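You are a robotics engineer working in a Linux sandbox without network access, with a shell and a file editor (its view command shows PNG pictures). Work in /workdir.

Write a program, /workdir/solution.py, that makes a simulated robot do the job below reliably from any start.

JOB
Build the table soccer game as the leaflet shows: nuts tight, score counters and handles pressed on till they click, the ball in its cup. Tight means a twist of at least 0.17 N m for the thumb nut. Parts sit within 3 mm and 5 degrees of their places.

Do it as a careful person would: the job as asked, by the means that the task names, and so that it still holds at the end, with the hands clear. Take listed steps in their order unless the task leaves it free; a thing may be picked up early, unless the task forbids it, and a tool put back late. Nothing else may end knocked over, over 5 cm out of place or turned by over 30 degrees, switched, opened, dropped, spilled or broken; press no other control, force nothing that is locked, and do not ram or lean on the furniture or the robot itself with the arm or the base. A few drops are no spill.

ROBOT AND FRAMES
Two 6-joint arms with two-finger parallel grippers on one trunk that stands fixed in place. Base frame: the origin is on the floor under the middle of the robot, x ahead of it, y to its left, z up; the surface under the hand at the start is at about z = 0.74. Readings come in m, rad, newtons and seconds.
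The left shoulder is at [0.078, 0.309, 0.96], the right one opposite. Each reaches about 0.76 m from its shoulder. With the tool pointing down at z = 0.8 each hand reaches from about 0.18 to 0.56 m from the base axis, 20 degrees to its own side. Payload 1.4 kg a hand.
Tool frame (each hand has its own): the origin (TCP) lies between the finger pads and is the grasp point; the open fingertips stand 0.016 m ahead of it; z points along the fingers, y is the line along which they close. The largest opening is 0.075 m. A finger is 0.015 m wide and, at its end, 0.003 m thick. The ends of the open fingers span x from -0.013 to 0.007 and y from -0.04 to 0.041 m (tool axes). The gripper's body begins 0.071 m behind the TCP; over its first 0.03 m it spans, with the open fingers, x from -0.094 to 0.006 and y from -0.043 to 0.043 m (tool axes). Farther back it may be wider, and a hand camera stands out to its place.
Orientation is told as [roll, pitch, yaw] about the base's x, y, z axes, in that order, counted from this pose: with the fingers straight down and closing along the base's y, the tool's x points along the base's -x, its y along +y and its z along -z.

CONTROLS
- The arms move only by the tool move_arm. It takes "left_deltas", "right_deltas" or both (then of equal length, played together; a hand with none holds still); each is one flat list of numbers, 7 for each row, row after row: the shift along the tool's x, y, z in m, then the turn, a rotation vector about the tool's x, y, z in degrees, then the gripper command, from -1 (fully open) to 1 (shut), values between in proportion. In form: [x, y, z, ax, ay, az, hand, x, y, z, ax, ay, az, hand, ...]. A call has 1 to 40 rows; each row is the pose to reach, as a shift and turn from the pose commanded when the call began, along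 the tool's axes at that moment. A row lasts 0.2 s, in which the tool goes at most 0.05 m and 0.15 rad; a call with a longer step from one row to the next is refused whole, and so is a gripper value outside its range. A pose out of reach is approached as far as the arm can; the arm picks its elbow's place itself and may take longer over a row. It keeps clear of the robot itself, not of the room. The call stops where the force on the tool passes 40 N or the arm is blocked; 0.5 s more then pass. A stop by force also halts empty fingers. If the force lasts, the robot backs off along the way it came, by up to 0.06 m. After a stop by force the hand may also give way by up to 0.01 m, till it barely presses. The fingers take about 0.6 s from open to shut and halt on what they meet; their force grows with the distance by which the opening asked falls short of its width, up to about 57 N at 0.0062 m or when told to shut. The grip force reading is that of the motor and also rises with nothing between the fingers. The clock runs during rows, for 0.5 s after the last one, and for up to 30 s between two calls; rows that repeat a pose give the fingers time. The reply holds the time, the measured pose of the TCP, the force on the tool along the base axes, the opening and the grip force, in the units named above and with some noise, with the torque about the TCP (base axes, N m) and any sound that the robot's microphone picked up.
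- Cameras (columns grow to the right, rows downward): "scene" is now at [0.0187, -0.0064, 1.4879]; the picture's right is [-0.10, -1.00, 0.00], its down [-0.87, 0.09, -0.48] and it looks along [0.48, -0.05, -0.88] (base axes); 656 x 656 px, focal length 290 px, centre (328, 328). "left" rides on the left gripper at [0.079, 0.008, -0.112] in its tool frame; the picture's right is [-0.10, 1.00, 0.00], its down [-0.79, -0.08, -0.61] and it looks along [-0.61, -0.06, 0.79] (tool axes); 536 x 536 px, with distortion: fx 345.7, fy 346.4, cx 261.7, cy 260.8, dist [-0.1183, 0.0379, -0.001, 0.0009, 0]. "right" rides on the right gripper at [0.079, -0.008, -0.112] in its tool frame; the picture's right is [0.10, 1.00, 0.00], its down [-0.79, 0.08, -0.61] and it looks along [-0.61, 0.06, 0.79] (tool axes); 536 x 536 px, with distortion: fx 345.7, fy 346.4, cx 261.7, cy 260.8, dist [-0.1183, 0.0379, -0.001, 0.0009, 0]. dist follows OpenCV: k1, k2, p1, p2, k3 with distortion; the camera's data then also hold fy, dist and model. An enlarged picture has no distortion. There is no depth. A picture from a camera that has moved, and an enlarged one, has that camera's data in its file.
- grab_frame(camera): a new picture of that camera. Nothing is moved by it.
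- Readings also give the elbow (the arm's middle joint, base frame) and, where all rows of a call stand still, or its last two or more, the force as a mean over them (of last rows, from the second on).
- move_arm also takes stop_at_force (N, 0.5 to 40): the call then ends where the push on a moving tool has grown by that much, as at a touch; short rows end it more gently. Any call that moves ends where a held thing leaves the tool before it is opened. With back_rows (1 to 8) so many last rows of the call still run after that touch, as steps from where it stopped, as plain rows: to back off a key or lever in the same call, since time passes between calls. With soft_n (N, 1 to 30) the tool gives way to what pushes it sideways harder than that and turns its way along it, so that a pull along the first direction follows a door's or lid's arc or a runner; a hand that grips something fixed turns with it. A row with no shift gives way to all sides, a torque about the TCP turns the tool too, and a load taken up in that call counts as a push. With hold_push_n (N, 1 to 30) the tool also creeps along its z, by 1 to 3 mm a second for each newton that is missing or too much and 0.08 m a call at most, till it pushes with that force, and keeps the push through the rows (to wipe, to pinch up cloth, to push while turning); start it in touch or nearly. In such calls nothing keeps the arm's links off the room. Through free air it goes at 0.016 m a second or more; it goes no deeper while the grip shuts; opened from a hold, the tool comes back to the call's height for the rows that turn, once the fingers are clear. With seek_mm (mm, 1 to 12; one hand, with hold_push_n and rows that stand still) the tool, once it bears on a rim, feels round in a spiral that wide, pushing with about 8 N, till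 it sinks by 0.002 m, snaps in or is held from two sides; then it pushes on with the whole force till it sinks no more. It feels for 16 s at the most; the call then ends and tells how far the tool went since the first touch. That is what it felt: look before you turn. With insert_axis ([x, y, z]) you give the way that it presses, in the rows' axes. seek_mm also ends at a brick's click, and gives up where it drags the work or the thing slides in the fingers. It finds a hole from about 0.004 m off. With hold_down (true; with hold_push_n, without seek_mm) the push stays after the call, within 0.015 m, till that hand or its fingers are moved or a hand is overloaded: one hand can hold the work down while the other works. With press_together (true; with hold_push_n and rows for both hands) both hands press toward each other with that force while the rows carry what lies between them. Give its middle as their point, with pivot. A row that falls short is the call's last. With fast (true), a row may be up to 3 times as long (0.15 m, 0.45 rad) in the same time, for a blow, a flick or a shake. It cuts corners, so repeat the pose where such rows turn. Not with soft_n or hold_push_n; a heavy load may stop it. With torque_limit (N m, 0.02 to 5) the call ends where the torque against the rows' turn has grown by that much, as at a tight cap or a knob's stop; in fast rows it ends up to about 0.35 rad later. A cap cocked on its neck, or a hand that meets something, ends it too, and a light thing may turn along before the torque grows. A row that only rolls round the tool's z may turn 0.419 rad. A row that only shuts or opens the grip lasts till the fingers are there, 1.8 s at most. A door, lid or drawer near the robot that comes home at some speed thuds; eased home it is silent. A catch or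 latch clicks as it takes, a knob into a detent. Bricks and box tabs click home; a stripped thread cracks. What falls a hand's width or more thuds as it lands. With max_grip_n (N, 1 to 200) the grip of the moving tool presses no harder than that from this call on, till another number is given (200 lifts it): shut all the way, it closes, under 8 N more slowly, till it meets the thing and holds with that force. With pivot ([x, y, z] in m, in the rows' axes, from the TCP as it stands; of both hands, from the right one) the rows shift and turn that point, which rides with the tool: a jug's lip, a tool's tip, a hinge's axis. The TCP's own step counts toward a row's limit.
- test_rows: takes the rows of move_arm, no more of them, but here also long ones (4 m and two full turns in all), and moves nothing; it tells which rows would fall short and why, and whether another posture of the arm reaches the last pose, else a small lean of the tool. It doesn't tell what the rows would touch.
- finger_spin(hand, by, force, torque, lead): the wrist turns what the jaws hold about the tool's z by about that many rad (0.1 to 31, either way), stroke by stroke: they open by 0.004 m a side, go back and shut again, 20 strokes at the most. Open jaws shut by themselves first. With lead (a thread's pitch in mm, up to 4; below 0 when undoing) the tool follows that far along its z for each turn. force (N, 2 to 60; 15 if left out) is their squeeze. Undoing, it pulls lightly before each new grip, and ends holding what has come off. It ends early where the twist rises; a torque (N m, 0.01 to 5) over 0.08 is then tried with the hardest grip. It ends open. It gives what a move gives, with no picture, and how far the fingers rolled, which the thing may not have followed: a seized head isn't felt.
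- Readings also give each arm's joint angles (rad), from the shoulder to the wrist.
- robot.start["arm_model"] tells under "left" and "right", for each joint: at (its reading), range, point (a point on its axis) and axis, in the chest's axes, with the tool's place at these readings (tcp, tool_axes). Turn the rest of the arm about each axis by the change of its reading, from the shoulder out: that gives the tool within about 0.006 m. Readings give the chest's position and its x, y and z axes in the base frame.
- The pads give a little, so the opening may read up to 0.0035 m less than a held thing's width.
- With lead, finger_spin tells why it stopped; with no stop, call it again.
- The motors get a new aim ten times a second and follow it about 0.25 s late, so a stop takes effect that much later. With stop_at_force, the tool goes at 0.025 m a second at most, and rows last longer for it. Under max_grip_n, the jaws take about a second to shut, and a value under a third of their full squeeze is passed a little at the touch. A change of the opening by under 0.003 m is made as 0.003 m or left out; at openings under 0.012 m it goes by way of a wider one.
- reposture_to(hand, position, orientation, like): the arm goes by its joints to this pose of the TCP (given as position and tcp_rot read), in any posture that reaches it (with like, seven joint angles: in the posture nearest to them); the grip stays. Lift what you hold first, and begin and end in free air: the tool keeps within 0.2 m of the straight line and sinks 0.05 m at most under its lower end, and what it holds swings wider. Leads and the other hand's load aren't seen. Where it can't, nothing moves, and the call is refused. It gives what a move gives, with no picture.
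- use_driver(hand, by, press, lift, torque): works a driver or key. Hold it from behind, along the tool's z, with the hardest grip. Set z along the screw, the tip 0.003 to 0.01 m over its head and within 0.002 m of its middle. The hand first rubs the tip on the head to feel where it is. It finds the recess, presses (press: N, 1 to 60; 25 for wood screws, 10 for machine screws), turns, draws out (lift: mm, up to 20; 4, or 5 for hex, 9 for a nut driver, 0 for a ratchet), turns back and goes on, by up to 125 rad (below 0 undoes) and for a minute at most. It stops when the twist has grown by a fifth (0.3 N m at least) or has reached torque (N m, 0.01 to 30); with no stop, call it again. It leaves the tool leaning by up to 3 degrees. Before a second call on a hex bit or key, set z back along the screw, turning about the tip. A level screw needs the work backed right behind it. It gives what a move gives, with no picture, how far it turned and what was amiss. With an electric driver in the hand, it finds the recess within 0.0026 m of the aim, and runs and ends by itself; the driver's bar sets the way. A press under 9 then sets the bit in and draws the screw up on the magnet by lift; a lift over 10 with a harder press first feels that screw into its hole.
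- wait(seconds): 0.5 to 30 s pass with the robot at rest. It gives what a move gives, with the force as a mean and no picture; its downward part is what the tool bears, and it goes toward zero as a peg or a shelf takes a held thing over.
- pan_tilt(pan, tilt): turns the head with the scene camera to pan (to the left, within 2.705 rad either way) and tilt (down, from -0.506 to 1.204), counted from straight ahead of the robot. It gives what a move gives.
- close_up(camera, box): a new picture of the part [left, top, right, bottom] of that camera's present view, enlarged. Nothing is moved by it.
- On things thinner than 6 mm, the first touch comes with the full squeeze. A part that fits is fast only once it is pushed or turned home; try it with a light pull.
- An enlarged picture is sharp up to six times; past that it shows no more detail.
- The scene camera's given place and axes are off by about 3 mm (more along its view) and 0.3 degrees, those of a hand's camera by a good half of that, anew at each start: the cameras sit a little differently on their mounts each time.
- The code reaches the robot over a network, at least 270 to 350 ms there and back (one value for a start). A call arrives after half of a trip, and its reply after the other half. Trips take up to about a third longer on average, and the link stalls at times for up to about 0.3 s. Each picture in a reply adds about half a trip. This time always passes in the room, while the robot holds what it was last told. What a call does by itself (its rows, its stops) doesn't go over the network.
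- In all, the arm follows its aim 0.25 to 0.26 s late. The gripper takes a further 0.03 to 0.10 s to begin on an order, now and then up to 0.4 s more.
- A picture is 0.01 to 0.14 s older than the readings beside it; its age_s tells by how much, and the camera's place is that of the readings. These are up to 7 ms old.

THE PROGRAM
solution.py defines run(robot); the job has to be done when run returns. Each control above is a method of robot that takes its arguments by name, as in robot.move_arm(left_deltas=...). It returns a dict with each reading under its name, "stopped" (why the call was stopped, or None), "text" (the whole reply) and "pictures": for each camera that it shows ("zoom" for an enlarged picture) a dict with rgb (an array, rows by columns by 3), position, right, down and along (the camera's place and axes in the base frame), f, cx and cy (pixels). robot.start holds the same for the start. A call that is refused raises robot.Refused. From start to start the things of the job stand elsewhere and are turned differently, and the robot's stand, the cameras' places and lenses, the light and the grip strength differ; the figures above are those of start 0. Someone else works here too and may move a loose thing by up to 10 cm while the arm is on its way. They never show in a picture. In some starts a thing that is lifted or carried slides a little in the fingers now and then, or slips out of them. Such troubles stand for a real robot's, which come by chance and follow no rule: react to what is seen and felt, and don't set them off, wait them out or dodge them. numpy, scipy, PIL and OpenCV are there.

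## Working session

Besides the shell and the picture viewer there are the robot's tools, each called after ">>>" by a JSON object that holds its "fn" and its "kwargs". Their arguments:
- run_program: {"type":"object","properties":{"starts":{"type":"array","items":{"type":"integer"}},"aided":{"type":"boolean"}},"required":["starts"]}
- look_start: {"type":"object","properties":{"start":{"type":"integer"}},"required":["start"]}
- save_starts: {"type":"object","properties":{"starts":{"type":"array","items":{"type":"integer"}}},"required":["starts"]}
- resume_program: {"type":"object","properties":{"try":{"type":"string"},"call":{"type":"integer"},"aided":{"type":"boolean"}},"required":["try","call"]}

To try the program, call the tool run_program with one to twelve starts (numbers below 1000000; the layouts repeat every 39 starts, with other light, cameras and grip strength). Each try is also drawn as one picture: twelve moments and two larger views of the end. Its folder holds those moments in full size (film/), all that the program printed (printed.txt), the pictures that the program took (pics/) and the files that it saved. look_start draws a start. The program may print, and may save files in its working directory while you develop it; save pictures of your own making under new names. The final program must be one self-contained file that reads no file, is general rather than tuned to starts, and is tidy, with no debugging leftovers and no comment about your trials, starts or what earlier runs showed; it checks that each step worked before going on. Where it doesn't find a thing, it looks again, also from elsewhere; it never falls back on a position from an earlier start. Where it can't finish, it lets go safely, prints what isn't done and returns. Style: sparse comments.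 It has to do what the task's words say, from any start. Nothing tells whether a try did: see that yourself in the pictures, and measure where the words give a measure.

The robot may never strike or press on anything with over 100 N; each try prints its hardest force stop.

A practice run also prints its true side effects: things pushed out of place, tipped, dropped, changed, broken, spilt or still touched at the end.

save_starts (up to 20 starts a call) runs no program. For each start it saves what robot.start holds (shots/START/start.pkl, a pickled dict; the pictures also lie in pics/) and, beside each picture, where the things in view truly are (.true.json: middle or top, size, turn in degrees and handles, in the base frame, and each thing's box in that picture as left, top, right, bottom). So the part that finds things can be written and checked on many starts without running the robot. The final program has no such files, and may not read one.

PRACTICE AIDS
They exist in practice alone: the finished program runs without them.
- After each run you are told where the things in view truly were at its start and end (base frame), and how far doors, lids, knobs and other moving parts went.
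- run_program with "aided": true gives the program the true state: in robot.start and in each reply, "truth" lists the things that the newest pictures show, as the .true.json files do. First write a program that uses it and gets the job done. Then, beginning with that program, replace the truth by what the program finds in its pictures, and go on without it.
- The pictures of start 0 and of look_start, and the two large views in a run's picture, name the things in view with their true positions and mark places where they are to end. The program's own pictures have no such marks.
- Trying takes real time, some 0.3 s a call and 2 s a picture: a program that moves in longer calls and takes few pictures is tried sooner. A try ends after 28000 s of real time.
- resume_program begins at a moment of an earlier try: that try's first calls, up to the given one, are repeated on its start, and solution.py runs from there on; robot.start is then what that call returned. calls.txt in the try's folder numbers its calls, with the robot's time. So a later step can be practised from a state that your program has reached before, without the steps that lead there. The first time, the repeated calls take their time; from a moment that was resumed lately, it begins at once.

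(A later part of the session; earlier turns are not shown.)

```bash
cd /workdir; cat src/j_hands.py
```

```text
# ---------------------------------------------------------------- handling things

ABOUT = frame(R=HALF["z"])


def hollow(kind, view, T, end, others):
    """Whether the goal's side or the handle's end that faces the camera is the open one; None if that is unclear."""
    if kind is GOAL:
        P = np.array([(15 * end, y, z) for y in range(-16, 17, 2) for z in range(-18, -3)]) * MM
    else:
        P = np.array([(x / 2, 31 * end, z / 2) for x in range(-12, 13) for z in range(-12, 13)]) * MM
    if view.shows(put(T, P), others).mean() < 0.9:
        return None
    colours = view.sample(view.pixels(put(T, P)))
    if kind is GOAL:
        rg, gb, light = ratios(colours)
        return np.median(rg + gb) > 0.2 * np.percentile(light, 90) / np.percentile(light, 20)
    grey = cv2.GaussianBlur(colours.mean(-1).reshape(25, 25), (0, 0), 1.5).ravel() + 1
    darkest = grey[norm(P[:, ::2], axis=1) < 0.004].min() / np.median(grey)
    return None if 0.62 < darkest < 0.82 else darkest < 0.82


class Hands(Scene):
    """Finding, taking, carrying and setting down."""

    fumbles = 0

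    def taken(self, *but):
        return footprint(self.bodies(*but)) | ~self.table | (self.heights > 0)

    def measure(self, thing, views, spread, T=None):
        """Fits a thing's pose. Its apparent size, which blur and shadows falsify, counts for little."""
        T = thing.pose if T is None else T
        ray = T[:3, :3].T @ (T[:3, 3] - views[0].pose[:3, 3]) * 0.35 * MM / thing.kind.radius
        wide = spread + np.pad(np.outer(ray, ray), (0, 3))
        others = self.bodies(thing)
        found = fit(views, thing.body, T, wide, others, thing.kind.tint, 0.4)
        likeness, found.shown = views[0].likeness(thing.kind, found.pose, others)
        in_shade = thing.kind in RODS and thing.base in self.arms
        found.score = np.sqrt(found.edges * max(likeness, 0.6 * in_shade))
        found.pose = nudge(T, spread @ np.linalg.solve(wide, gap(T, found.pose)))
        log("  fit", thing.kind.name, mmd(gap(T, found.pose)), round(found.score, 2), '=', round(found.edges, 2), round(likeness, 2), round(found.count))
        return found

    def check(self, thing, views):
        """Whether a thing at rest shows about where it should; its pose is then corrected."""
        racked = thing.kind in RODS and thing.base is not None and thing.pose[2, 2] > 0.7
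        for mm in (2.5, 8):
            spread = thing.kind.spread(thing.pose, mm, mm * min(0.04 / thing.kind.radius, 1), 1.2)
            found = self.measure(thing, views, spread + racked * loose(0, [0, 2 * mm, 0]))
            if thing.kind is GOAL and not thing.faced and abs(thing.pose[2, 0]) < 0.7:
                about = self.measure(thing, views, spread, thing.pose @ ABOUT)
                about.pose = about.pose @ ABOUT
                found = max(found, about, key=lambda found: found.score)
            if found.score > max(0.58 - 0.08 * thing.doubts, 0.42):
                roll = gap(thing.pose, found.pose)[4] * racked
                thing.move(nudge(found.pose, [0, 0, 0, 0, -roll, 0]), thing.base)
                if found.score > 0.8:
                    thing.doubts = min(thing.doubts, 2)
                return True
        if found.shown > 0.2:
            self.ghosts.append((thing.kind, thing.pose))
        return False

    def hunt(self, kind, around):
        """Searches ever farther from a point for a thing of this kind that is not yet known."""
        def belief(offer):
            """Its worth, less for each time that such a thing was wrongly supposed there, above all lying the same way."""
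            worth, thing = offer
            near = [T for k, T in self.ghosts if k is kind and norm((thing.pose - T)[:3, 3]) < 0.015]
            return worth * np.prod([0.4 if min(norm(gap(T @ S, thing.pose)[3:]) for S in kind.twins) < 0.5 else 0.85 for T in near])

        views = []
        for radius, least in ((0.04, 0.25), (0.12, 0.2), (0.28, 0.17), (1.5, 0.12), (1.5, 0.02)):
            wanted = (norm(CELLS - around[:2], axis=2) < radius + kind.radius) & (distance_from(self.table) < 0.02) & (REACH < 0.8)
            bases = [(base, floors) for base, floors in ((self.case, (0.015, 0.025, 0.06, 0.07)), (self.rack, (0.01, 0.05)))
                     if (wanted & footprint([(base.body, base.pose)])).any()]
            for rank, arm in enumerate(self.nearest(around)):
                new = list(self.sweep(arm, wanted, 10, views, 0.25 if radius + kind.radius < 0.1 else 0.31))
                views += new
                if not views or rank and not new:
                    continue
                offers = [offer for base, floors in [(None, (0.0, 0.025 if kind.radius > 0.1 else 0.01)), *bases] for offer in self.candidates(
                    Chart(views, self.bodies(), base), kind, 4 if base else 12, ~wanted | (self.heights > 0), floors=floors)]
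                for offer in sorted(offers, key=belief, reverse=True)[:6]:
                    thing = offer[1]
                    log("  offer", kind.name, thing.pose[:3, 3] * 1000, round(np.degrees(yaw_of(thing.pose))), round(offer[0], 2), round(belief(offer), 2), bool(thing.base))
                    if belief(offer) > least and norm(thing.pose[:2, 3] - around[:2]) < radius + 0.015:
                        self.things.append(thing)
                        if not thing.perched and belief(offer) > 0.3 or self.locate(thing):
                            log("found", kind.name, thing.pose[:3, 3] * 1000, round(np.degrees(yaw_of(thing.pose))), round(offer[0], 2))
                            return thing
                        self.things.remove(thing)
                        self.ghosts += [(kind, thing.pose)] * 2
        self.ghosts = [(k, T) for k, T in self.ghosts if k is not kind]
        raise Trouble(f"a {kind.name} was not found")

    def locate(self, thing):
        """Measures from two sides a thing that may lie at any height and slant. False if it does not show."""
        views, spread = self.overlook(thing.pose[:3, 3], 0.24, 2), thing.kind.spread(thing.pose, 6, 4, *((8, 8) if thing.perched else ()))
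        worse, found = sorted((self.measure(thing, order, spread) for order in (views, views[::-1])), key=lambda found: found.score)
        lying, shows = thing.kind.settled(found.pose), found.score > 0.5 and (worse.score > 0.4 or worse.shown < 0.2)
        if shows:
            thing.move(found.pose if thing.base or found.pose[2, 3] > lying[2, 3] else lying, thing.base)
        return shows and not thing.buried()

    def recover(self, thing):
        """Forgets a thing that is not where it was thought to be, and finds it again."""
        if thing is not self.case and not thing.fast:
            self.things.remove(thing)
            self.hunt(thing.kind, thing.pose[:3, 3]).doubts = thing.doubts + 1

    def find_case(self):
        case = self.case
        for distance in (0.3, 0.4, 0.45):
            views = self.overlook(case.pose[:3, 3], distance)
            best = self.measure(case, views, CASE.spread(case.pose, 8, 4))
            if best.score < 0.72:
                best = max(best, find_landmark(views[0], CASE), key=lambda found: found.score)
            if best.score > 0.55:
                case.doubts = 0
                return case.move(CASE.settled(best.pose))
        raise Trouble("the case was not found")

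    def face(self, thing):
        """Looks from the side to learn which way round a goal or a handle lies."""
        axis, middle, room = int(thing.kind is HANDLE), thing.pose[:3, 3], self.room()
        if abs(thing.pose[2, axis]) > 0.7:
            thing.faced = True
            return
        yaws = np.degrees(np.arctan2(*thing.pose[1::-1, axis])) + np.array([0, -20, 20, -40, 40])
        offers = [(arm, T) for distance in (0.22, 0.3) for arm in self.nearest(middle)
                  for T in arm.viewpoints(middle, distance, (45, 55), np.r_[yaws, yaws + 180])]
        offers = ((arm, T) for arm, T in offers if room.around(hand_at(75), T) > 0.015 and self.headroom(T, hand_at(75).corners) > -0.07)
        strikes = 0
        for arm, T in itertools.islice(offers, 0, 30, 5):
            arm.opening = OPEN
            self.travel(arm, T)
            view = self.look(arm, thing.box(0.015))
            strikes = 0 if self.check(thing, [view]) else strikes + 1
            if strikes > 1:
                break
            end = np.sign(put(inv(thing.pose), view.pose[:3, 3])[axis])
            opened = None if strikes else hollow(thing.kind, view, thing.pose, end, self.bodies(thing))
            log("  face", thing.kind.name, end, opened)
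            if opened is not None:
                thing.move(thing.pose @ ABOUT if opened == (end > 0) else thing.pose, thing.base)
                thing.faced = True
                return
        self.recover(thing)

    def approach(self, arm, thing, W):
        """Takes the open hand over a pose at a thing. False if the thing does not show there; it is then searched for."""
        if self.overdue():
            raise Trouble("it takes too long")
        arm.opening, room = OPEN, self.room()
        poses = [arm.lifted(W, rise) for rise in (0.06, 0.08, 0.1)]
        self.travel(arm, next((T for T in poses if room.around(hand_at(75), T) > 0.006), poses[-1]))
        if self.check(thing, [self.look(arm, thing.box(0.02))]):
            return True
        self.misses.append(W)
        self.recover(thing)
        return False

    def descend(self, arm, thing, grasp, rise, play):
        """Lines the fingers up over a pose on a thing, to within a play along the tool's axes, and lowers them to it."""
        arm.follow(arm.paced(arm.shaft(shifted(thing.pose @ grasp, Z * (rise + 0.009)), arm.pose)[::-1], 0.7), rest=0)
        bias = np.zeros(3)
        for _ in range(6):
            W = shifted(thing.pose @ grasp, Z * rise)
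            arm.peck(shifted(W, -bias), -Z)
            bias += 0.8 * (arm.pose - W)[:3, 3]
            self.check(thing, [self.look(arm, thing.box(0.01))])
            miss = gap(shifted(thing.pose @ grasp, Z * rise), arm.pose)
            log("  hover", mmd(miss))
            if np.all(np.abs(miss[:3]) < play):
                break
        arm.peck(shifted(thing.pose @ grasp, Z * rise - bias), -Z, rise)
        return thing.pose @ grasp

    def take(self, thing, hop):
        """Grips a thing. False if it lay elsewhere than thought, so that the grip has to be chosen anew."""
        arm, planned = hop.arm, thing.pose
        if not self.approach(arm, thing, planned @ hop.grasp):
            return False
        if norm(thing.box() - put(planned, put(inv(thing.pose), thing.box())), axis=1).max() > 0.008:
            return False
        arm.grip(hop.openings[0])
        rise = put(thing.pose, thing.body.corners)[:, 2].max() + 0.003 - put(thing.pose @ hop.grasp, hand_at(75).corners)[:, 2].min()
        W = self.descend(arm, thing, hop.grasp, max(rise, 0.008), (0.0035, max((arm.opening - hop.width) / 2 - 0.002, 0.0008), 0.0035))
        log("  at grasp", mmd(gap(W, arm.pose)))
        if 0.0012 < -gap(W, arm.pose)[2] < 0.006:
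            arm.ramp(arm.aim + arm.reading_for(W) - arm.q)
            log("  at grasp again", mmd(gap(W, arm.pose)))
        if arm.pose[2, 3] - W[2, 3] < 0.004:
            arm.shut(max_grip_n=thing.kind.squeeze)
            log("  width", arm.width * 1000, hop.width * 1000, mmd(gap(W, arm.pose)))
            flanges = 0.012 * (thing.kind is GOAL and hop.width > 0.05)
            if hop.width - 0.005 < arm.width < hop.width + flanges + 0.0035:
                slid = gap(np.eye(4), inv(arm.pose) @ W) * [1, 0, 1, 0, 1, 0]
                thing.move(arm.pose @ nudge(np.eye(4), slid) @ inv(hop.grasp), arm)
                thing.gripped, thing.rested, thing.score, thing.doubts, self.fumbles = thing.local, planned, 0, 0, 0
                return True
        thing.doubts += 1
        self.fumbles += 1
        self.misses.append(W)
        self.ghosts.append((thing.kind, thing.pose))
        self.let_go(arm, hop.openings[0])
        if thing.base is None:
            self.recover(thing)
        return False

    def let_go(self, arm, opening):
        arm.relax()
        arm.grip(opening)
        arm.glide(arm.lifted(arm.pose, 0.035), 0.4, rest=0)

    def feel(self, thing, views):
        """Measures how a thing sits in the hand."""
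        arm = thing.base
        pinch = inv(thing.gripped) @ frame(PAD)
        J = np.kron(np.eye(2), pinch[:3, :3])
        J[:3, 3:] = np.cross(np.eye(3), pinch[:3, 3]) @ pinch[:3, :3]
        near, far = (J @ loose([mm, 1, mm], [0.7, degrees, 1]) @ J.T for mm, degrees in ((1.5, 1.5), (5, 6)))
        found = self.measure(thing, views, near, arm.pose @ thing.gripped)
        if found.score < 0.7:
            slipped = self.measure(thing, views, far)
            if slipped.score > found.score + 0.06:
                found, thing.gripped = slipped, inv(arm.pose) @ slipped.pose
        thing.score = found.score
        if found.score > 0.45:
            thing.move(found.pose, arm)

    def lay(self, thing, pose, opening):
        arm = thing.base
        self.travel(arm, arm.lifted(pose @ inv(thing.local), 0.02))
        if arm.width < 0.002:
            raise Trouble(f"the {thing.kind.name} was dropped")
        self.feel(thing, [self.look(arm, thing.box(0.005))])
        arm.glide(shifted(pose @ inv(thing.local), -Z * 0.003), 0.25, free=False)
        log("  laid", mmd(gap(pose, thing.pose)))
        thing.move(thing.kind.settled(thing.pose))
        thing.faced &= thing.kind is not GOAL or thing.pose[2, :3] @ thing.rested[2, :3] > 0.7
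        self.let_go(arm, np.clip(arm.width + 0.006, opening, OPEN))

    def put_down(self, thing):
        """Lays the thing in a hand on a free spot nearby, as low as the fingers allow; or else back where it lay."""
        arm, room = thing.base, self.room(thing)
        placed, _, costs = free_spots(thing.kind, self.taken(thing))
        rises = np.maximum(-underside(placed @ inv(thing.local), arm.hand), 0)
        placed[:, 2, 3] += rises
        W = placed @ inv(thing.local)
        costs = costs + tilt_of(W) / 20 + 3 * norm((W - arm.pose)[:, :3, 3], axis=1) + 300 * rises
        for i in np.argsort(costs):
            if arm.handy(W[i], 0.05):
                opening = widest(room, W[i], arm.width)[0]
                if opening:
                    return self.lay(thing, placed[i], opening)
        self.lay(thing, thing.rested, 0)
        self.recover(thing)

    def regroup(self):
        """Frees the hands after a mishap, and looks for what may have moved."""
        for arm in self.arms:
            if self.load(arm) is None and self.headroom(arm.pose, arm.hand.corners) < -0.01:
                self.let_go(arm, arm.opening)
        for arm in self.arms:
            thing = self.load(arm)
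            if thing and arm.holding():
                if self.case.doubts:
                    arm.glide(arm.lifted(arm.pose, 0.05), 0.4)
                    self.find_case()
                self.put_down(thing)
            elif thing:
                self.recover(thing)
        for thing in self.things:
            thing.doubts = min(thing.doubts, 3)
        del self.misses[-3::-3]
        self.find_case()

    def haul(self, arm, poses, force):
        """Drags what the hand grips, and adds what the load holds back to the commands. False if it sticks."""
        arm.ramp(arm.aim + arm.effort(arm.q, force))
        for step, T in enumerate(poses + poses[-1:] * 5):
            moved = arm.ramp(arm.reading_for(T) + arm.aim - arm.q, 3)
            miss = norm((arm.pose - T)[:2, 3]) if moved else np.inf
            if miss > 0.028 or step > len(poses) and miss < 0.004:
                break
        arm.relax()
        return miss < 0.008

    def fetch(self, thing):
        """Drags a thing that no hand can grip where it lies, or finds that it lies elsewhere. False if neither."""
        self.fumbles = 0
        fixed = footprint([(t.body, t.pose) for t in self.things if t.kind in (CASE, RACK, RING)]) | (distance_from(self.table) > 0.02)
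        plan = thing.kind is not BALL and not thing.base and tow(self.arms, self.room(thing), thing, fixed, self.taken(thing))
        if not plan:
            shows = self.check(thing, self.overlook(thing.pose[:3, 3], 0.24, 2))
            if not shows:
                self.recover(thing)
            return not shows
        (arm, W, shift), planned = plan, thing.pose
        log("tow", thing.kind.name, arm.side, W[:3, 3] * 1000, tilt_of(W).round(), shift * 1000)
        if not self.approach(arm, thing, W):
            return True
        self.misses.append(W)
        arm.grip(0)
        W = self.descend(arm, thing, inv(thing.pose) @ shifted(W, (thing.pose - planned)[:3, 3]), 0.005, 0.002)
        aims = arm.bear(arm.line(W, shifted(W, shift), 0.2), 2 * unit(shift) - 5 * Z)
        if arm.ramp(aims[0], 6):
            arm.send(aims + aims[-1:])
            thing.move(shifted(thing.pose, (arm.pose - W)[:3, 3] * [1, 1, 0]))
        log("  towed", mmd(gap(shifted(W, shift), arm.pose)))
        self.let_go(arm, 0)
        self.recover(thing)
        return True

    # ------------------------------------------------------------ fitting parts into the case

    def sight(self, arm, thing):
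        """Measures the case, and a thing in the hand, in the same pictures."""
        views = [self.look(arm), self.look(arm, thing.box(0.02))]
        for mm in (1.5, 8):
            found = self.measure(self.case, views, loose(mm, [0.4, 0.4, mm / 3]))
            if found.score > 0.72:
                self.case.move(found.pose)
                break
        if found.score < 0.4 and found.shown > 0.25 or found.edges < 0.5 and found.count > 25:
            self.case.doubts = 1
            raise Trouble("the case is not where it was")
        if thing.base is arm and arm.width > 0.002:
            self.feel(thing, views[::-1])
        return views

    def enter(self, thing, seat, local):
        """Lines the thing in the hand up with a seat, and pecks at it till it has found its way in."""
        def peck(aside, depth):
            W = shifted(self.case.pose @ local, aside) @ inv(thing.local)
            arm.peck(frame(W[:3, 3] - bias[0], turn(-bias[1]) @ W[:3, :3]), way, depth)
            miss, twist = (arm.pose - W)[:3, 3], rotvec(arm.pose[:3, :3] @ W[:3, :3].T)
            bias[:] += 0.3 * np.array([miss - way * (miss @ way), way * (twist @ way)]) if depth else 0.7 * np.array([miss, twist])
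            self.sight(arm, thing)
            off = (thing.pose - self.case.pose @ local)[:3, 3]
            log("  peck", round(depth * 1000), "sunk", round((off @ way + seat.depth) * 1000, 1), "track", miss * 1000, "off", mmd(gap(self.case.pose @ local, thing.pose)))
            return off @ way + seat.depth, norm((off - way * (off @ way)) @ (self.case.pose @ seat.local)[:3, :3] / seat.leeway[:3] / MM)

        def hopeless():
            return arm.width < 0.002 or arm.slack(self.case.pose @ local @ inv(thing.local)) < 0

        arm, bias, way = thing.base, np.zeros((2, 3)), self.case.pose[:3, :3] @ seat.way
        for _ in range(3):
            if hopeless() or peck(-way * (seat.depth + 0.003), 0)[1] < 0.8:
                break
        tries = 0
        for _ in range(16):
            if hopeless():
                return False
            aside = MM * np.sqrt(max(tries - 2, 0)) * 0.9 * turn(way * 2.4 * tries) @ self.case.pose[:3, 0]
            sunk, astray = peck(aside - way * seat.depth, max(seat.catch, -MM) + 0.004)
            if sunk > seat.catch and astray < (2 if seat.depth else 1.2):
                return True
            tries += 1
            if seat.kind is NUT and -0.006 < sunk < -0.0015:
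                # It met the post early, so it hangs lower in the fingers than it seems to.
                lower = frame(-sunk * way @ arm.pose[:3, :3])
                thing.local, thing.gripped, tries = lower @ thing.local, lower @ thing.gripped, min(tries, 2)
        return False

    def slide(self, thing, seat, local):
        """Slides the thing in the hand on to its place, and shakes it where it sticks. False if it stays stuck."""
        arm, bias, way = thing.base, np.zeros(3), self.case.pose[:3, :3] @ seat.way
        for attempt in range(6):
            miss = (thing.pose - self.case.pose @ local)[:3, 3]
            log("  slide", round(-miss @ way * 1000, 1), mmd(gap(self.case.pose @ local, thing.pose)))
            home = -miss @ way < seat.spare + 0.0003 * (attempt - 1)
            if home or attempt == 5 or arm.width < 0.002:
                return home
            bias += 0.7 * (miss - way * (miss @ way)) * (attempt > 0)
            W = self.case.pose @ local @ inv(thing.local)
            back = np.clip(seat.depth + miss @ way - seat.catch, 0, 0.005)
            eased = [shifted(W, way * (miss @ way - back) - bias)] * (attempt > 1)
            poses = [arm.pose, *eased, shifted(W, -bias)]
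            aims = arm.leading([q for A, B in zip(poses, poses[1:]) for q in arm.line(A, B, 0.12)])
            push = arm.effort(arm.q, way * (attempt + 1) * (0.7 - 0.6 * way[2]))
            shake = [RUN_UP * 0.3 * attempt * np.array([1, 0, 0, 0, 1, 1]) * s for s in (1, 1, -1, -1, 1, 1, -1, -1, 0) if attempt > 1]
            arm.send(aims + [aims[-1] + push + s for s in shake + [0, 0]])
            if (W - arm.pose)[:3, 3] @ way > seat.spare:
                self.sight(arm, thing)

    def press(self, loads, limit):
        """Pushes ever harder with each arm along its way, up to a limit. True once something clicks."""
        starts, first, ways = {arm: arm.pose for arm in loads}, next(iter(loads)), np.array(list(loads.values()))
        clicks, leads = first.clicks, {arm: np.clip(arm.aim - arm.q, -1.2 * RUN_UP, 1.2 * RUN_UP) for arm in loads}
        for force in np.r_[1, 2, 4, np.arange(6, limit, 3), limit, limit]:
            moved = np.array([(arm.strained - starts[arm])[:3, 3] for arm in loads])
            along = np.sum(moved * ways, 1, keepdims=True)
            astray = moved - ways * along
            if first.clicks > clicks or norm(astray, axis=1).max() > 0.01 or np.abs(along).max() > 0.03:
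                break
            postures = {arm: arm.reading_for(shifted(starts[arm], shift)) for arm, shift in zip(loads, ways * along.mean() - astray)}
            aims = {arm: q + leads[arm] + arm.effort(q, loads[arm] * force) for arm, q in postures.items()}
            rows = 2 + int(max(np.abs(aim - arm.aim).max() for arm, aim in aims.items()) / 0.03)
            if not drive({arm: [*np.linspace(arm.aim, aim, rows + 1)[1:], aim] for arm, aim in aims.items()}):
                break
            log("  press", round(force, 1), [((arm.strained - starts[arm])[:3, 3] * 1000, arm.reply[arm.side + "_contact_force"]) for arm in loads])
        else:
            if first.clicks == clicks and limit < 30:
                drive({arm: [arm.aim] * 15 for arm in loads}, hold_push_n=30, press_together=len(loads) > 1)
                log("  held", [((arm.strained - starts[arm])[:3, 3] * 1000, arm.reply[arm.side + "_contact_force"]) for arm in loads], first.reply["text"][:300])
                for arm in loads:
                    arm.anchor()
        drive({arm: list(np.linspace(arm.aim, arm.q, 7)[1:]) for arm in loads})
        return first.clicks > clicks
```

```bash
cd /workdir; grep -av "  fit \|hover\|at grasp\|CHECKP\|laid\|  press\|  peck\|  slide\|  width\|  stroke\|  poke" runs/054_start160/printed.txt | cut -c1-200 | head -150; ls runs/054_start160; ls runs/054_start160/pics | wc -l
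```

```text
found side rail [386.63 280.76] 177 0.63
found thumb nut [344.8    1.09] 0 0.6
found thumb nut [ 655.72 -112.39] 0 0.53
found handle [361.43  86.69] 11 0.52
found thumb nut [557.89   1.98] 0 0.52
found handle [518.22 120.49] 170 0.52
found ring [ 471.4  -312.51] 0 0.51
found handle [433.1   64.69] -1 0.48
found goal [ 334.5  -347.64] 162 0.48
found red score counter [636.82 178.29] 137 0.45
found handle [288.95  94.26] 24 0.44
found side rail [ 416.55 -437.26] -2 0.43
found thumb nut [450.9  176.79] 0 0.43
found goal [ 613.28 -358.73] 11 0.41
found ball [ 407.72 -314.69] 0 0.33
found blue score counter [664.59 313.94] -155 0.22
route goal 1 hops 2.0 right 4 checks [ 284.99 -159.93] tilts 0.0 0.0
route goal 2 hops 10.4 right 12 checks [ 550. -330.] tilts 45.0 45.0
  face goal 1.0 False
route goal 1 hops 2.0 right 4 checks [ 284.99 -159.93] tilts 0.0 0.0
route goal 2 hops 10.4 right 12 checks [ 550. -330.] tilts 45.0 45.0
seated goal [0.22 0.17 0.86 1.26 0.52 0.19] 0.92
DONE goal
stand goal 7.5 [ 375. -190.] 12 [259.19   0.16]
route case 1 hops 2.0 right 4 checks [ 375. -190.] tilts 0.0 0.0
case off [-5.28 -1.03  0.    0.    0.    0.24]
route goal 2 hops 10.7 right 14 checks [ 550. -330.] tilts 45.0 45.0
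  face goal -1.0 False
route goal 2 hops 8.8 right 8 checks [ 550. -330.] tilts 30.0 30.0
route goal 1 hops 2.3 right 4 checks [ 520.84 -159.39] tilts 0.0 0.0
seated goal [-0.62  0.68  0.59  0.88  0.53  0.88] 0.98
DONE goal
route red attack rod 1 hops 5.7 left 4 checks [ 404.49 -184.17] tilts 25.0 25.0
seated red attack rod [ 1.    0.    0.17  0.03 -2.09  0.17] 0.87
DONE red attack rod
route red defense rod 1 hops 4.1 left 4 checks [ 275.75 -212.7 ] tilts 15.0 15.0
seated red defense rod [ 0.75 -0.6   0.4   0.03 -1.55  0.18] 0.84
DONE red defense rod
route blue defense rod 2 hops 8.3 left 8 checks [ 340.62 -197.77] tilts 25.0 25.0
seated blue defense rod [ 0.84  1.13  0.66  0.08 -1.57 -0.02] 0.87
route blue defense rod 1 hops 2.6 right 4 checks [ 471.07 -168.31] tilts 2.0 0.0
seated blue defense rod [ 0.34  1.85 -0.84 -0.12  9.13  0.  ] 0.79
DONE blue defense rod
route blue attack rod 2 hops 8.0 left 8 checks [ 338.49 -199.06] tilts 15.0 15.0
seated blue attack rod [ 1.06  0.36  0.66  0.15 -1.13  0.1 ] 0.88
route blue attack rod 1 hops 2.3 right 4 checks [ 340.38 -197.84] tilts 1.0 0.0
seated blue attack rod [-0.07 -0.67  0.16 -0.07  1.41 -0.48] 0.82
DONE blue attack rod
route side rail 1 hops 4.7 left 30 checks [ 351.87 -104.8 ] tilts 0.0 0.0
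route side rail 1 hops 2.8 right 6 checks [ 351.87 -104.8 ] tilts 0.0 0.0
TROUBLE a side rail was not found
side rail: a side rail was not found
route side rail 1 hops 4.7 left 30 checks [ 350.05 -103.79] tilts 0.0 0.0
seated side rail [ 0.46 -1.38  0.19  0.62  0.3   0.17] 0.9
DONE side rail
  offer side rail [ 409.79 -433.31  746.  ] -2 0.42 0.42 False
  offer side rail [ 411.83 -430.02  749.  ] 178 0.21 0.21 False
  offer side rail [ 297.46 -430.28  746.  ] -2 0.2 0.2 False
  offer side rail [ 414.93 -436.02  746.  ] -2 0.39 0.39 False
found side rail [ 414.93 -436.02  746.  ] -2 0.39
route side rail 1 hops 4.0 right 42 checks [ 392.46 -277.6 ] tilts 0.0 0.0
TROUBLE a side rail was not found
side rail: a side rail was not found
  offer side rail [ 413.95 -434.59  746.  ] 178 0.47 0.47 False
  offer side rail [ 416.04 -432.59  749.  ] 177 0.26 0.26 False
  offer side rail [ 300.18 -431.31  746.  ] -2 0.19 0.19 False
  offer side rail [ 310.4  -429.01  749.  ] 178 0.11 0.11 False
  offer side rail [ 415.08 -437.08  746.  ] 178 0.52 0.52 False
found side rail [ 415.08 -437.08  746.  ] 178 0.52
route side rail 1 hops 4.4 right 48 checks [ 388.82 -277.74] tilts 22.0 22.0
seated side rail [ 0.73 -0.75  0.37  0.27  0.03 -0.05] 0.76
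DONE side rail
route thumb nut 1 hops 2.1 right 50 checks [ 519.18 -249.76] tilts 0.0 0.0
route thumb nut 2 hops 7.9 right 160 checks [ 415. -405.] tilts 45.0 45.0
route thumb nut 1 hops 4.7 right 54 checks [ 519.18 -249.76] tilts 25.0 25.0
route thumb nut 2 hops 4.1 left 54 checks [280.   0.] tilts 0.0 0.0
seated thumb nut [-0.46  0.44  0.96  3.23  1.02 -1.57] 0.66
seated thumb nut [-0.04 -0.49  0.37 -0.94  1.19  4.39] 0.72
stroke right 234 0.0
    try 2 lag 0.47 twist -0.02 width 23.6 55.9 [0.0, 0.08, 0.01]
    run lag 0.61 width 23.8 17.5 [-0.01, 0.08, 0.03]
    try 2 lag 0.72 twist 0.03 width 23.6 55.7 [-0.05, 0.13, 0.03]
    run lag 0.52 width 24.0 18.8 [-0.05, 0.1, 0.03]
    try 2 lag 0.48 twist -0.02 width 23.2 56.2 [0.07, -0.38, 0.06]
    run lag 0.54 width 23.4 18.5 [0.05, 0.06, 0.02]
    try 2 lag 0.63 twist 0.02 width 23.2 56.5 [-0.05, 0.05, 0.02]
    run lag 0.62 width 23.6 17.4 [-0.04, 0.03, 0.07]
    try 2 lag 0.59 twist -0.00 width 23.6 55.8 [0.01, -0.05, 0.07]
    run lag 0.71 width 24.0 18.1 [-0.02, -0.13, 0.04]
    try 2 lag 0.84 twist 0.04 width 23.0 55.9 [-0.01, -0.02, 0.05]
    run lag 0.79 width 23.2 18.8 [-0.03, -0.06, 0.05]
    try 2 lag 0.69 twist 0.02 width 23.2 56.0 [0.13, -0.12, 0.0]
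    run lag 0.65 width 23.2 18.7 [-0.03, -0.02, 0.03]
    try 2 lag 0.55 twist -0.01 width 23.6 56.1 [-0.05, 0.05, -0.02]
    run lag 0.50 width 23.8 17.7 [-0.03, -0.05, 0.01]
    try 2 lag 0.70 twist 0.02 width 23.6 56.1 [-0.02, -0.14, 0.11]
    run lag 1.21 width 24.0 18.3 [-0.05, -0.12, 0.03]
    try 2 lag 0.76 twist 0.03 width 22.8 55.7 [0.06, -0.24, 0.06]
    run lag 0.00 width 2.4 0.0 [0.01, 0.05, -0.04]
    try 2 lag 2.12 twist 0.26 width 23.6 55.7 [0.0, -0.03, 0.31]
    try 4 lag 2.43 twist 0.31 width 22.6 55.5 [0.03, 0.17, 0.34]
DONE thumb nut
route thumb nut 2 hops 8.0 right 146 checks [ 370. -405.] tilts 45.0 45.0
route thumb nut 1 hops 4.7 right 54 checks [480.82 -76.91] tilts 25.0 25.0
route thumb nut 2 hops 4.2 left 54 checks [310. -15.] tilts 0.0 0.0
route thumb nut 2 hops 8.0 right 174 checks [ 400. -405.] tilts 45.0 45.0
route thumb nut 1 hops 4.7 right 54 checks [480.82 -76.91] tilts 25.0 25.0
route thumb nut 1 hops 2.1 right 50 checks [480.82 -76.91] tilts 0.0 0.0
seated thumb nut [-0.08 -0.24  0.32 -1.73 -1.47  1.88] 0.71
stroke right 228 7.0
    try 2 lag 0.52 twist -0.01 width 23.6 56.1 [0.13, -0.13, 0.03]
    run lag 0.52 width 23.8 18.4 [-0.03, 0.02, 0.07]
    try 2 lag 0.40 twist -0.03 width 23.6 55.1 [0.03, -0.01, 0.05]
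    run lag 0.54 width 24.0 18.3 [-0.01, 0.0, 0.04]
    try 2 lag 0.49 twist -0.01 width 23.6 56.7 [0.04, 0.1, 0.03]
    run lag 0.56 width 24.0 19.2 [-0.05, 0.08, 0.03]
    try 2 lag 0.77 twist 0.05 width 23.6 56.2 [-0.09, 0.04, 0.05]
    run lag 0.72 width 24.0 18.5 [0.05, -0.16, 0.06]
    try 2 lag 0.63 twist 0.02 width 23.4 56.1 [0.0, 0.2, 0.04]
    run lag 0.74 width 23.6 18.6 [0.01, 0.04, 0.06]
    try 2 lag 0.49 twist -0.01 width 22.8 55.8 [0.02, -0.19, 0.02]
    run lag 0.87 width 23.2 19.6 [0.04, -0.14, 0.05]
    try 2 lag 0.68 twist 0.03 width 22.8 56.2 [-0.2, 0.15, 0.02]
    run lag 0.85 width 23.2 17.8 [0.01, -0.09, 0.04]
    try 2 lag 0.75 twist 0.03 width 23.2 55.7 [-0.17, 0.17, 0.0]
    run lag 0.78 width 23.2 17.4 [-0.04, 0.05, 0.03]
    try 2 lag 0.56 twist -0.01 width 23.2 56.3 [-0.03, 0.06, 0.02]
    run lag 0.68 width 23.2 17.1 [-0.01, 0.13, 0.04]
    try 2 lag 0.82 twist 0.04 width 23.2 55.9 [0.06, -0.02, 0.03]
    run lag 0.71 width 21.8 16.3 [-0.02, -0.09, 0.04]
    try 2 lag 2.21 twist 0.28 width 23.4 56.3 [-0.09, 0.11, 0.29]
DONE thumb nut
route thumb nut 2 hops 7.8 right 128 checks [ 385. -480.] tilts 45.0 45.0
route thumb nut 1 hops 4.7 right 54 checks [ 260.87 -307.51] tilts 25.0 25.0
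seated thumb nut [ 0.16 -0.21  0.12  0.2  -0.61 -0.24] 0.82
stroke right 216 7.0
    try 2 lag 0.65 twist 0.01 width 23.2 55.4 [0.04, -0.14, 0.03]
    run lag 0.77 width 23.2 18.4 [0.06, 0.02, 0.07]
    try 2 lag 0.76 twist 0.02 width 23.0 55.8 [0.08, 0.15, 0.04]
    run lag 0.43 width 23.4 18.9 [-0.03, -0.06, 0.05]
    try 2 lag 1.05 twist 0.07 width 23.4 56.3 [-0.03, 0.1, 0.05]
    run lag 0.55 width 23.6 17.9 [-0.03, 0.04, 0.06]
    try 2 lag 0.31 twist -0.07 width 23.6 56.0 [-0.06, -0.42, 0.08]
    run lag 0.44 width 23.8 17.9 [0.03, -0.05, 0.06]
    try 2 lag 0.47 twist -0.03 width 23.8 56.2 [-0.02, 0.2, 0.02]
    run lag 0.31 width 24.2 18.9 [0.01, -0.01, 0.06]
    try 2 lag 0.77 twist 0.02 width 23.6 56.2 [0.01, 0.05, 0.01]
    run lag 1.00 width 23.8 18.5 [-0.03, 0.09, 0.0]
    try 2 lag 0.41 twist -0.04 width 22.8 55.6 [0.09, -0.2, 0.08]
    run lag 0.82 width 23.2 18.9 [0.05, 0.06, 0.06]
calls.txt
film
film.png
pics
printed.txt
solution.py
1160
```

```bash
cd /workdir; cat dev/build.py dev/final.py dev/dry.py dev/env.py; cat dev/x8.py; cat dev/_cfg.py
```

```text
import sys,glob
src=''.join(open(f).read() for f in sorted(glob.glob('/workdir/src/*.py')))
for f in sys.argv[1:]: src+=open(f'/workdir/dev/{f}.py').read()
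open('/workdir/solution.py','w').write(src)
compile(src,'solution.py','exec')
print(len(src.splitlines()),'lines')
# final.py: builds solution.py without the dev statements
import ast,glob,sys
src=''.join(open(f).read() for f in sorted(glob.glob('/workdir/src/*.py')))
drop=set()
for n in ast.walk(ast.parse(src)):
    if isinstance(n,ast.Expr) and isinstance(n.value,ast.Call) and getattr(n.value.func,'id','') in ('log','checkpoint'):
        drop|=set(range(n.lineno,n.end_lineno+1))
lines=[l for i,l in enumerate(src.split('\n'),1) if i not in drop and not l.endswith('# dev')]
src='\n'.join(lines)
import re
src=re.sub(r'\n*(\n# -{20,} [^\n]*\n)',r'\n\n\1',src); src=re.sub(r'\n{4,}','\n\n\n',src).rstrip()+'\n'
tree=ast.parse(src)
for f in ast.walk(tree):
    if isinstance(f,ast.FunctionDef):
        st={n.id for n in ast.walk(f) if isinstance(n,ast.Name) and isinstance(n.ctx,ast.Store)}|{a.arg for a in f.args.args}
        ld={n.id for n in ast.walk(f) if isinstance(n,ast.Name) and isinstance(n.ctx,ast.Load)}
        u=st-ld-{'_','self'}
        if u: print('unused in',f.name,u)
names=[n.id for n in ast.walk(tree) if isinstance(n,ast.Name) and isinstance(n.ctx,ast.Load)]+[n.attr for n in ast.walk(tree) if isinstance(n,ast.Attribute)]
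for n in ast.walk(tree):
    if isinstance(n,(ast.FunctionDef,ast.ClassDef)) and n.name not in names and not n.name.startswith('__') and n.name!='run': print('never used',n.name)
for n in tree.body:
    if isinstance(n,ast.Assign):
        for t in ast.walk(n):
            if isinstance(t,ast.Name) and isinstance(t.ctx,ast.Store) and t.id not in names: print('never used',t.id)
open(sys.argv[1] if len(sys.argv)>1 else '/workdir/solution.py','w').write(src)
print(len(src.splitlines()),'lines, longest',max(map(len,src.splitlines())))
# dry.py layouts... : the planner alone, on true layouts filled up at random
from env import *
import env, re
LAY=pickle.load(open('/workdir/dev/layouts.pkl','rb')); OUT=[]
def log(*a): OUT.append(' '.join(str(x) for x in a))
env.log=log
def layout(s,seed=0):
    rng=np.random.default_rng(s+100*seed); start=pickle.load(open(f'/workdir/shots/{s}/start.pkl','rb'))
    S=Dry(Fake(start)); rods={}
    for arm in S.arms: arm.errors=USUAL+PRIOR*rng.normal(size=ERRORS)*.8
    for t in LAY[s]:
        n,(x,y,z),yaw=t['name'],t['centre'],rad(t['yaw']); long=yaw+np.pi/2*(t['size'][1]>t['size'][0])
        if 'case' in n: S.case=Thing(CASE,flat(x,y,wrap(2*long)/2+np.pi*(s in (15,26) or seed%2)))
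        elif n.endswith(' rod'): rods[n]=np.array([x,y])
        else:
            k={'goal':GOAL,'side rail':RAIL,'small ball':BALL,'rod handle':HANDLE,'thumb nut':NUT}[n]
            S.things.append(Thing(k,flat(x,y,(long+np.pi/2*(k is GOAL) if k is not HANDLE else yaw)+np.pi*rng.integers(2))@k.rests[0]))
    P=np.array([rods[k.name] for k in RODS]); d=P[3]-P[0]; R=flat(*P.mean(0),np.arctan2(d[1],d[0])); R=R@frame(-Y*.014)
    S.rack=Thing(RACK,R); S.things+=[S.case,S.rack]+[Thing(k,R@frame(np.array([x,0,45])*MM),S.rack) for k,x in zip(RODS,RACKED)]
    edge=min(S.case.pose[0,3]-rng.uniform(.205,.25),min(put(t.pose,t.body.corners)[:,0].min() for t in S.things)+.01); S.edge=edge
    S.table=(CELLS[...,0]>edge)&(CELLS[...,1]>-.6); S.heights=np.float32((CELLS[...,0]>.74)|((CELLS[...,1]>R[1,3]+.16)&(CELLS[...,0]>.28)))*.15
    for k,n in sorted(LOOSE.items(),key=lambda i:i[0] is not RING):
        tries=0
        while sum(t.kind is k for t in S.things)<n:
            tries+=1; T=flat(*(S.case.pose[:2,3]+rng.uniform([-.03,-.19-tries/3000],[.045+tries/3000,-.135]) if k is RING else rng.uniform([.26,-.45],[.68,.33])),rng.uniform(0,6.3))@k.rests[0]
            if distance_from(S.taken())[cells(put(T,k.body.p))].min()>.022 and REACH[cells(T[:3,3])]<.66: S.things.append(Thing(k,T))
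    S.count=dict(carry=0,haul=0,tow=0); S.notes=[]
    return S
class Dry(Job):
    def survey(s): pass
    def face(s,t): t.faced=True
    def take(s,t,hop):
        hop.arm.q=hop.arm.reading_for(t.pose@hop.grasp); t.move(t.pose,hop.arm); t.doubts=0; s.count['carry']+=t is not s.case; return True
    def lay(s,t,pose,o): t.move(t.kind.settled(pose))
    def let_go(s,arm,o): pass
    def find_case(s): pass
    def regroup(s): pass
    def haul(s,arm,poses,f):
        ring=[t for t in s.things if t.kind is RING][0]; d=1
        for T in poses: arm.q=arm.reading_for(T); d=min(d,CASE.body.distance(put(inv(s.case.pose),[ring.pose[:3,3]+Z*.003]))[0]-.0165)
        s.count['haul']+=1; s.notes.append('HAUL(%d,%d,%d)'%(*s.case.pose[:2,3]*1000,np.degrees(yaw_of(s.case.pose)))+' RING%d'%(d*1000)*int(d<.008)); return True
    def fetch(s,t):
        fixed = footprint([(u.body, u.pose) for u in s.things if u.kind in (CASE, RACK, RING)]) | (distance_from(s.table) > 0.02)
        plan=tow(s.arms,s.room(t),t,fixed,s.taken(t))
        if plan: s.misses.append(plan[1]); t.move(shifted(t.pose,plan[2])); t.doubts+=1; s.count['tow']+=1; s.notes.append('tow:'+t.kind.name[:9])
        return plan is not None
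    def insert(s,t,seat,hop):
        W=hop.pose@hop.grasp; B=shifted(W,-s.case.pose[:3,:3]@seat.way*(seat.standoff+.002))
        if hop.arm.slack(B)<0 or hop.arm.spacing(B,hop.width)<.005: s.notes.append('HIGH!%s%.2f'%(seat.name[:4],hop.arm.slack(B)))
        if seat.kind is BALL: s.notes.append('ball rise %d tilt %d open %d'%((hop.pose-s.case.pose@seat.local)[2,3]*1000+.5,tilt_of(W),hop.openings[1]*1000))
        if seat.kind in COUNTERS: s.notes.append('C%d/%d'%(hop.arm.strength(W,-Z),tilt_of(W)))
        t.move(s.case.pose@seat.local,s.case); return True
    def screw(s,seat):
        home=shifted(seat.local,-Z*.006); arm,p=stroke(s.arms,s.room(seat.thing),put(s.case.pose,home[:3,3]))
        if arm is None: raise Trouble('no stroke')
        s.notes.append('N%d'%(len(p)*6)); seat.thing.move(s.case.pose@home,s.case)
    def clamp(s,seat):
        rod,x,outward=seat.rod.thing,seat.local[0,3],-seat.way[1]; rod.move(s.case.pose@shifted(seat.rod.local,seat.way*.012),s.case); f=[]
        for point,way in [((x,-0.098*outward,0.0645),-seat.way),(put(seat.thing.local,Y*0.031),seat.way)]:
            way=s.case.pose[:3,:3]@way; T,force=poke(s.left if way[1]<0 else s.right,s.room(),put(s.case.pose,point),way)
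            if T is None: raise Trouble('no poke %s'%way.round())
            f.append(force)
        s.notes.append('H%d/%d'%tuple(f))
    def centre(s,seat):
        h,rod=seat.thing,seat.rod.thing; h.move(rod.pose@frame(Y*.1575),rod)
        if not route(s.arms,s.room(h),h,(shifted(h.pose,-rod.local[1,3]*s.case.pose[:3,1])[None],[0])): s.notes.append('NOCENTRE')
        rod.move(s.case.pose@seat.rod.local,s.case)
env.checkpoint=lambda *a: None
if __name__=='__main__':
    for a in sys.argv[1:]:
        s,seed=(list(map(int,a.split(':')))+[0])[:2]; S=layout(s,seed); t0=time.time(); OUT.clear(); im=topview(S); said=[]
        env.print=lambda *a: said.append(a[0])
        try: S.build(); r='ok'
        except Trouble as e: r='FAILED '+str(e)
        print(a,r,'e%d %.0fs'%(S.edge*1000,time.time()-t0),S.count,*S.notes,*sorted(set(said)),flush=True)
        open(f'/tmp/dry{s}_{seed}.txt','w').write('\n'.join(OUT)); cv2.imwrite(f'/tmp/dry{s}_{seed}.png',np.vstack([im,topview(S)])[...,::-1])
import sys,glob,json,pickle,os,time
sys.path.insert(0,'/workdir/dev')
from PIL import Image
from mont import mont
for _f in sorted(glob.glob('/workdir/src/*.py'))+['/workdir/dev/rec.py','/workdir/dev/ck.py']: exec(compile(open(_f).read(),_f,'exec'))
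def tape(d):
    out=[]
    for g in sorted(glob.glob(d+'/tape*.pkl')):
        f=open(g,'rb')
        while True:
            try: out.append(pickle.load(f))
            except Exception: break
    for c,p in out[0][2]['pictures'].items():
        if os.path.exists(f'{d}/pics/000_{c}.png'): p['rgb']=np.array(Image.open(f'{d}/pics/000_{c}.png').convert('RGB'))
    pics=iter(sorted((p for p in glob.glob(d+'/pics/*_zoom.png')),key=lambda p:int(os.path.basename(p).split('_')[0])))
    for name,k,r in out:
        if name=='close_up' and isinstance(r,dict): r['pictures']['zoom']['file']=next(pics,None)
    return out
def rgb(p): return dict(p,rgb=np.array(Image.open(p['file']).convert('RGB')))
class End(BaseException): pass
class Replay:
    replay=True
    class Refused(Exception): pass
    def __init__(s,d,stop=None): s.T=tape(d); s.start=s.T[0][2]; s.i=0; s.stop=stop; s.warned=False
    def __getattr__(s,name):
        def call(**k):
            s.i+=1
            if s.i>=len(s.T) or s.i==s.stop: raise End()
            n,k0,r=s.T[s.i]
            if n!=name: print('DIVERGED at',s.i,n,name); raise End()
            if isinstance(r,str): raise s.Refused(r)
            if n=='close_up': r=dict(r,pictures={'zoom':rgb(r['pictures']['zoom'])})
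            return r
        return call
def draw(view,items,k=1):
    im=cv2.resize(view.image,None,fx=k,fy=k,interpolation=cv2.INTER_CUBIC)
    for n,(B,T) in enumerate(items):
        i,_=B.seen(put(inv(T),view.pose[:3,3])); i=i[put(inv(view.pose)@T,B.p[i])[:,2]>0.02]
        a=(view.pixels(put(T,B.p[i]-B.dir[i]*B.length[i,None]*.3))+.5)*k-.5; b=(view.pixels(put(T,B.p[i]+B.dir[i]*B.length[i,None]*.3))+.5)*k-.5
        for p,q in zip(a,b):
            if np.abs(np.r_[p,q]).max()<5000: cv2.line(im,tuple((p*16).astype(int)),tuple((q*16).astype(int)),[(0,255,255),(255,0,255),(255,255,0)][n%3],1,cv2.LINE_AA,4)
    return im
class Fake:
    replay=True
    class Refused(Exception): pass
    def __init__(s,start): s.start=start
def state(f,cls=None):
    cls=cls or globals().get('Job',Scene); return load_state(cls.__new__(cls),Fake(None),f if f[0]=='/' else '/workdir/runs/'+f)
def up(m,k=1.2): return cv2.resize(np.ascontiguousarray(np.uint8(np.clip(m,0,255))[::-1,::-1]),None,fx=k,fy=k)
def topview(S,k=1.2):
    im=np.zeros(GRID+(3,)); im[S.table]=(90,80,60); im[...,0]+=S.heights*650
    for t in S.things: im[footprint([(t.body,t.pose)])]={CASE:(0,120,0),RACK:(120,90,0),GOAL:(255,255,255),RAIL:(200,0,200),NUT:(0,255,255),HANDLE:(0,0,0),BALL:(255,200,0),RING:(150,150,150)}.get(t.kind,(255,60,60) if 'red' in t.kind.name else (60,60,255))
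    return up(im,k)
KINDS={k.name:k for k in (*LOOSE,*RODS,CASE,RACK)}
def fits(run):
    out=[]; jp={}; f=open(f'/workdir/runs/{run}/fits.pkl','rb')
    while True:
        try: r=pickle.load(f)
        except Exception: return out
        for v in r['views']: v['jpg']=jp.setdefault(v['vid'],v['jpg'])
        out.append(r)
def mkview(d):
    v=View.__new__(View); v.image=np.ascontiguousarray(cv2.imdecode(d['jpg'],1)[...,::-1]); v.pose,v.f,v.centre=d['pose'],d['f'],d['centre']; v.size=np.array(v.image.shape[1::-1]); v.clipped=np.zeros(v.image.shape[:2],np.uint8)
    v.screens=[(hand_at(round(d['width']/MM),False),inv(v.pose)@d['tool'],2*MM)]; return v
def views_of(S,run,a,b):
    """Views of the close-ups among calls a..b, with the arms of a saved state."""
    n=0; out=[]
    for name,k,r in tape('/workdir/runs/'+run)[1:]:
        if isinstance(r,str): continue
        n+=1
        if n>b: break
        if name!='close_up':
            for arm in S.arms:
                if arm.side+'_position' in r: arm.read(r)
        elif n>=a:
            arm=S.left if k['camera']=='left' else S.right; pic=rgb(r['pictures']['zoom'])
            arm.q=joints(arm.side,camera_pose(pic)@inv(arm.mount)); arm.snap=lambda p,pic=pic:pic
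            out.append(S.look(arm)); del arm.snap
    return out


# ======================== dev scenarios
class Cap(BaseException): pass
RISK, _rng, _P = {}, [None], [0.0]
_travel = Scene.travel
def _dropping(self, arm, T, rest=2, alone=True):
    if _TAPE[0].t > CAP: raise Cap()
    load = self.load(arm)
    key = load and next((k for k in RISK if k in load.kind.name and RISK[k] > 0), None)
    if key and alone and arm.exact and _rng[0].random() < _P[0]:
        self.park(self.other(arm))
        RISK[key] -= 1
        def cut(path, rest=1, **o):
            del arm.follow
            k = int(_rng[0].integers(4, 12) if _rng[0].random() < 0.5 else _rng[0].integers(4, max(len(path) - 5, 6)))
            k = min(k, len(path) - 3, 32)
            rows = arm.rows
            def opened(aims):
                r = np.array(rows(aims)).reshape(-1, 7); r[-3:, 6] = 1 - 2 * min(arm.width + 0.016, OPEN) / OPEN
                return r.ravel().tolist()
            arm.rows = opened
            try: arm.follow(path[:k + 3], rest=0)
            finally: del arm.rows
            log('TEST DROP', load.kind.name, k, 'of', len(path), load.pose[:3, 3] * 1000)
            return False
        arm.follow = cut
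    return _travel(self, arm, T, rest, alone)
Scene.travel = _dropping


def run(robot):
    robot = Tape(robot)
    S = Job(robot)
    start = int(os.getcwd().split('start')[-1])
    steps, drops, _P[0], light = PLANS.get(start, (range(8), {}, 0, False))
    _rng[0] = np.random.default_rng(start)
    ball = drops.pop('ball', 0); RISK.update(drops)
    S.steps = [S.steps[i][:1] if light and i in (4, 5, 6) else S.steps[i] for i in steps]
    if light: S.screw = S.clamp = S.centre = lambda seat: None
    try:
        S.survey(); checkpoint(S, True)
        for step in S.steps:
            t0 = robot.t
            if light: S.overdue = lambda: robot.t > t0 + STEP_CAP
            if step[0].kind is BALL: RISK['ball'] = ball
            try: S.work_through(step)
            except Exception as e:
                log('GAVE UP', e, '' if isinstance(e, Trouble) else traceback.format_exc()); print('GAVE UP', repr(e)); checkpoint(S)
                if not GO_ON: break
                try: S.regroup()
                except Trouble: pass
        S.finish()
        log('END', [s.name for s in S.seats() if not s.done]); print('not done:', [s.name for s in S.seats() if not s.done])
    except (Exception, Cap):
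        log(traceback.format_exc()); print(traceback.format_exc()[-300:]); checkpoint(S)
CAP, STEP_CAP, GO_ON = 3100, 1000, True
PLANS = {s: ((0, 1, 2, 3), {'goal': 3, 'rod': 4, 'rail': 4}, 0.6, True) for s in range(131, 138)}
PLANS.update({s: ((1, 3, 4, 5, 6, 7), {'rail': 3, 'nut': 1, 'counter': 3, 'handle': 2, 'ball': 1}, 0.7, True) for s in range(138, 141)})
```

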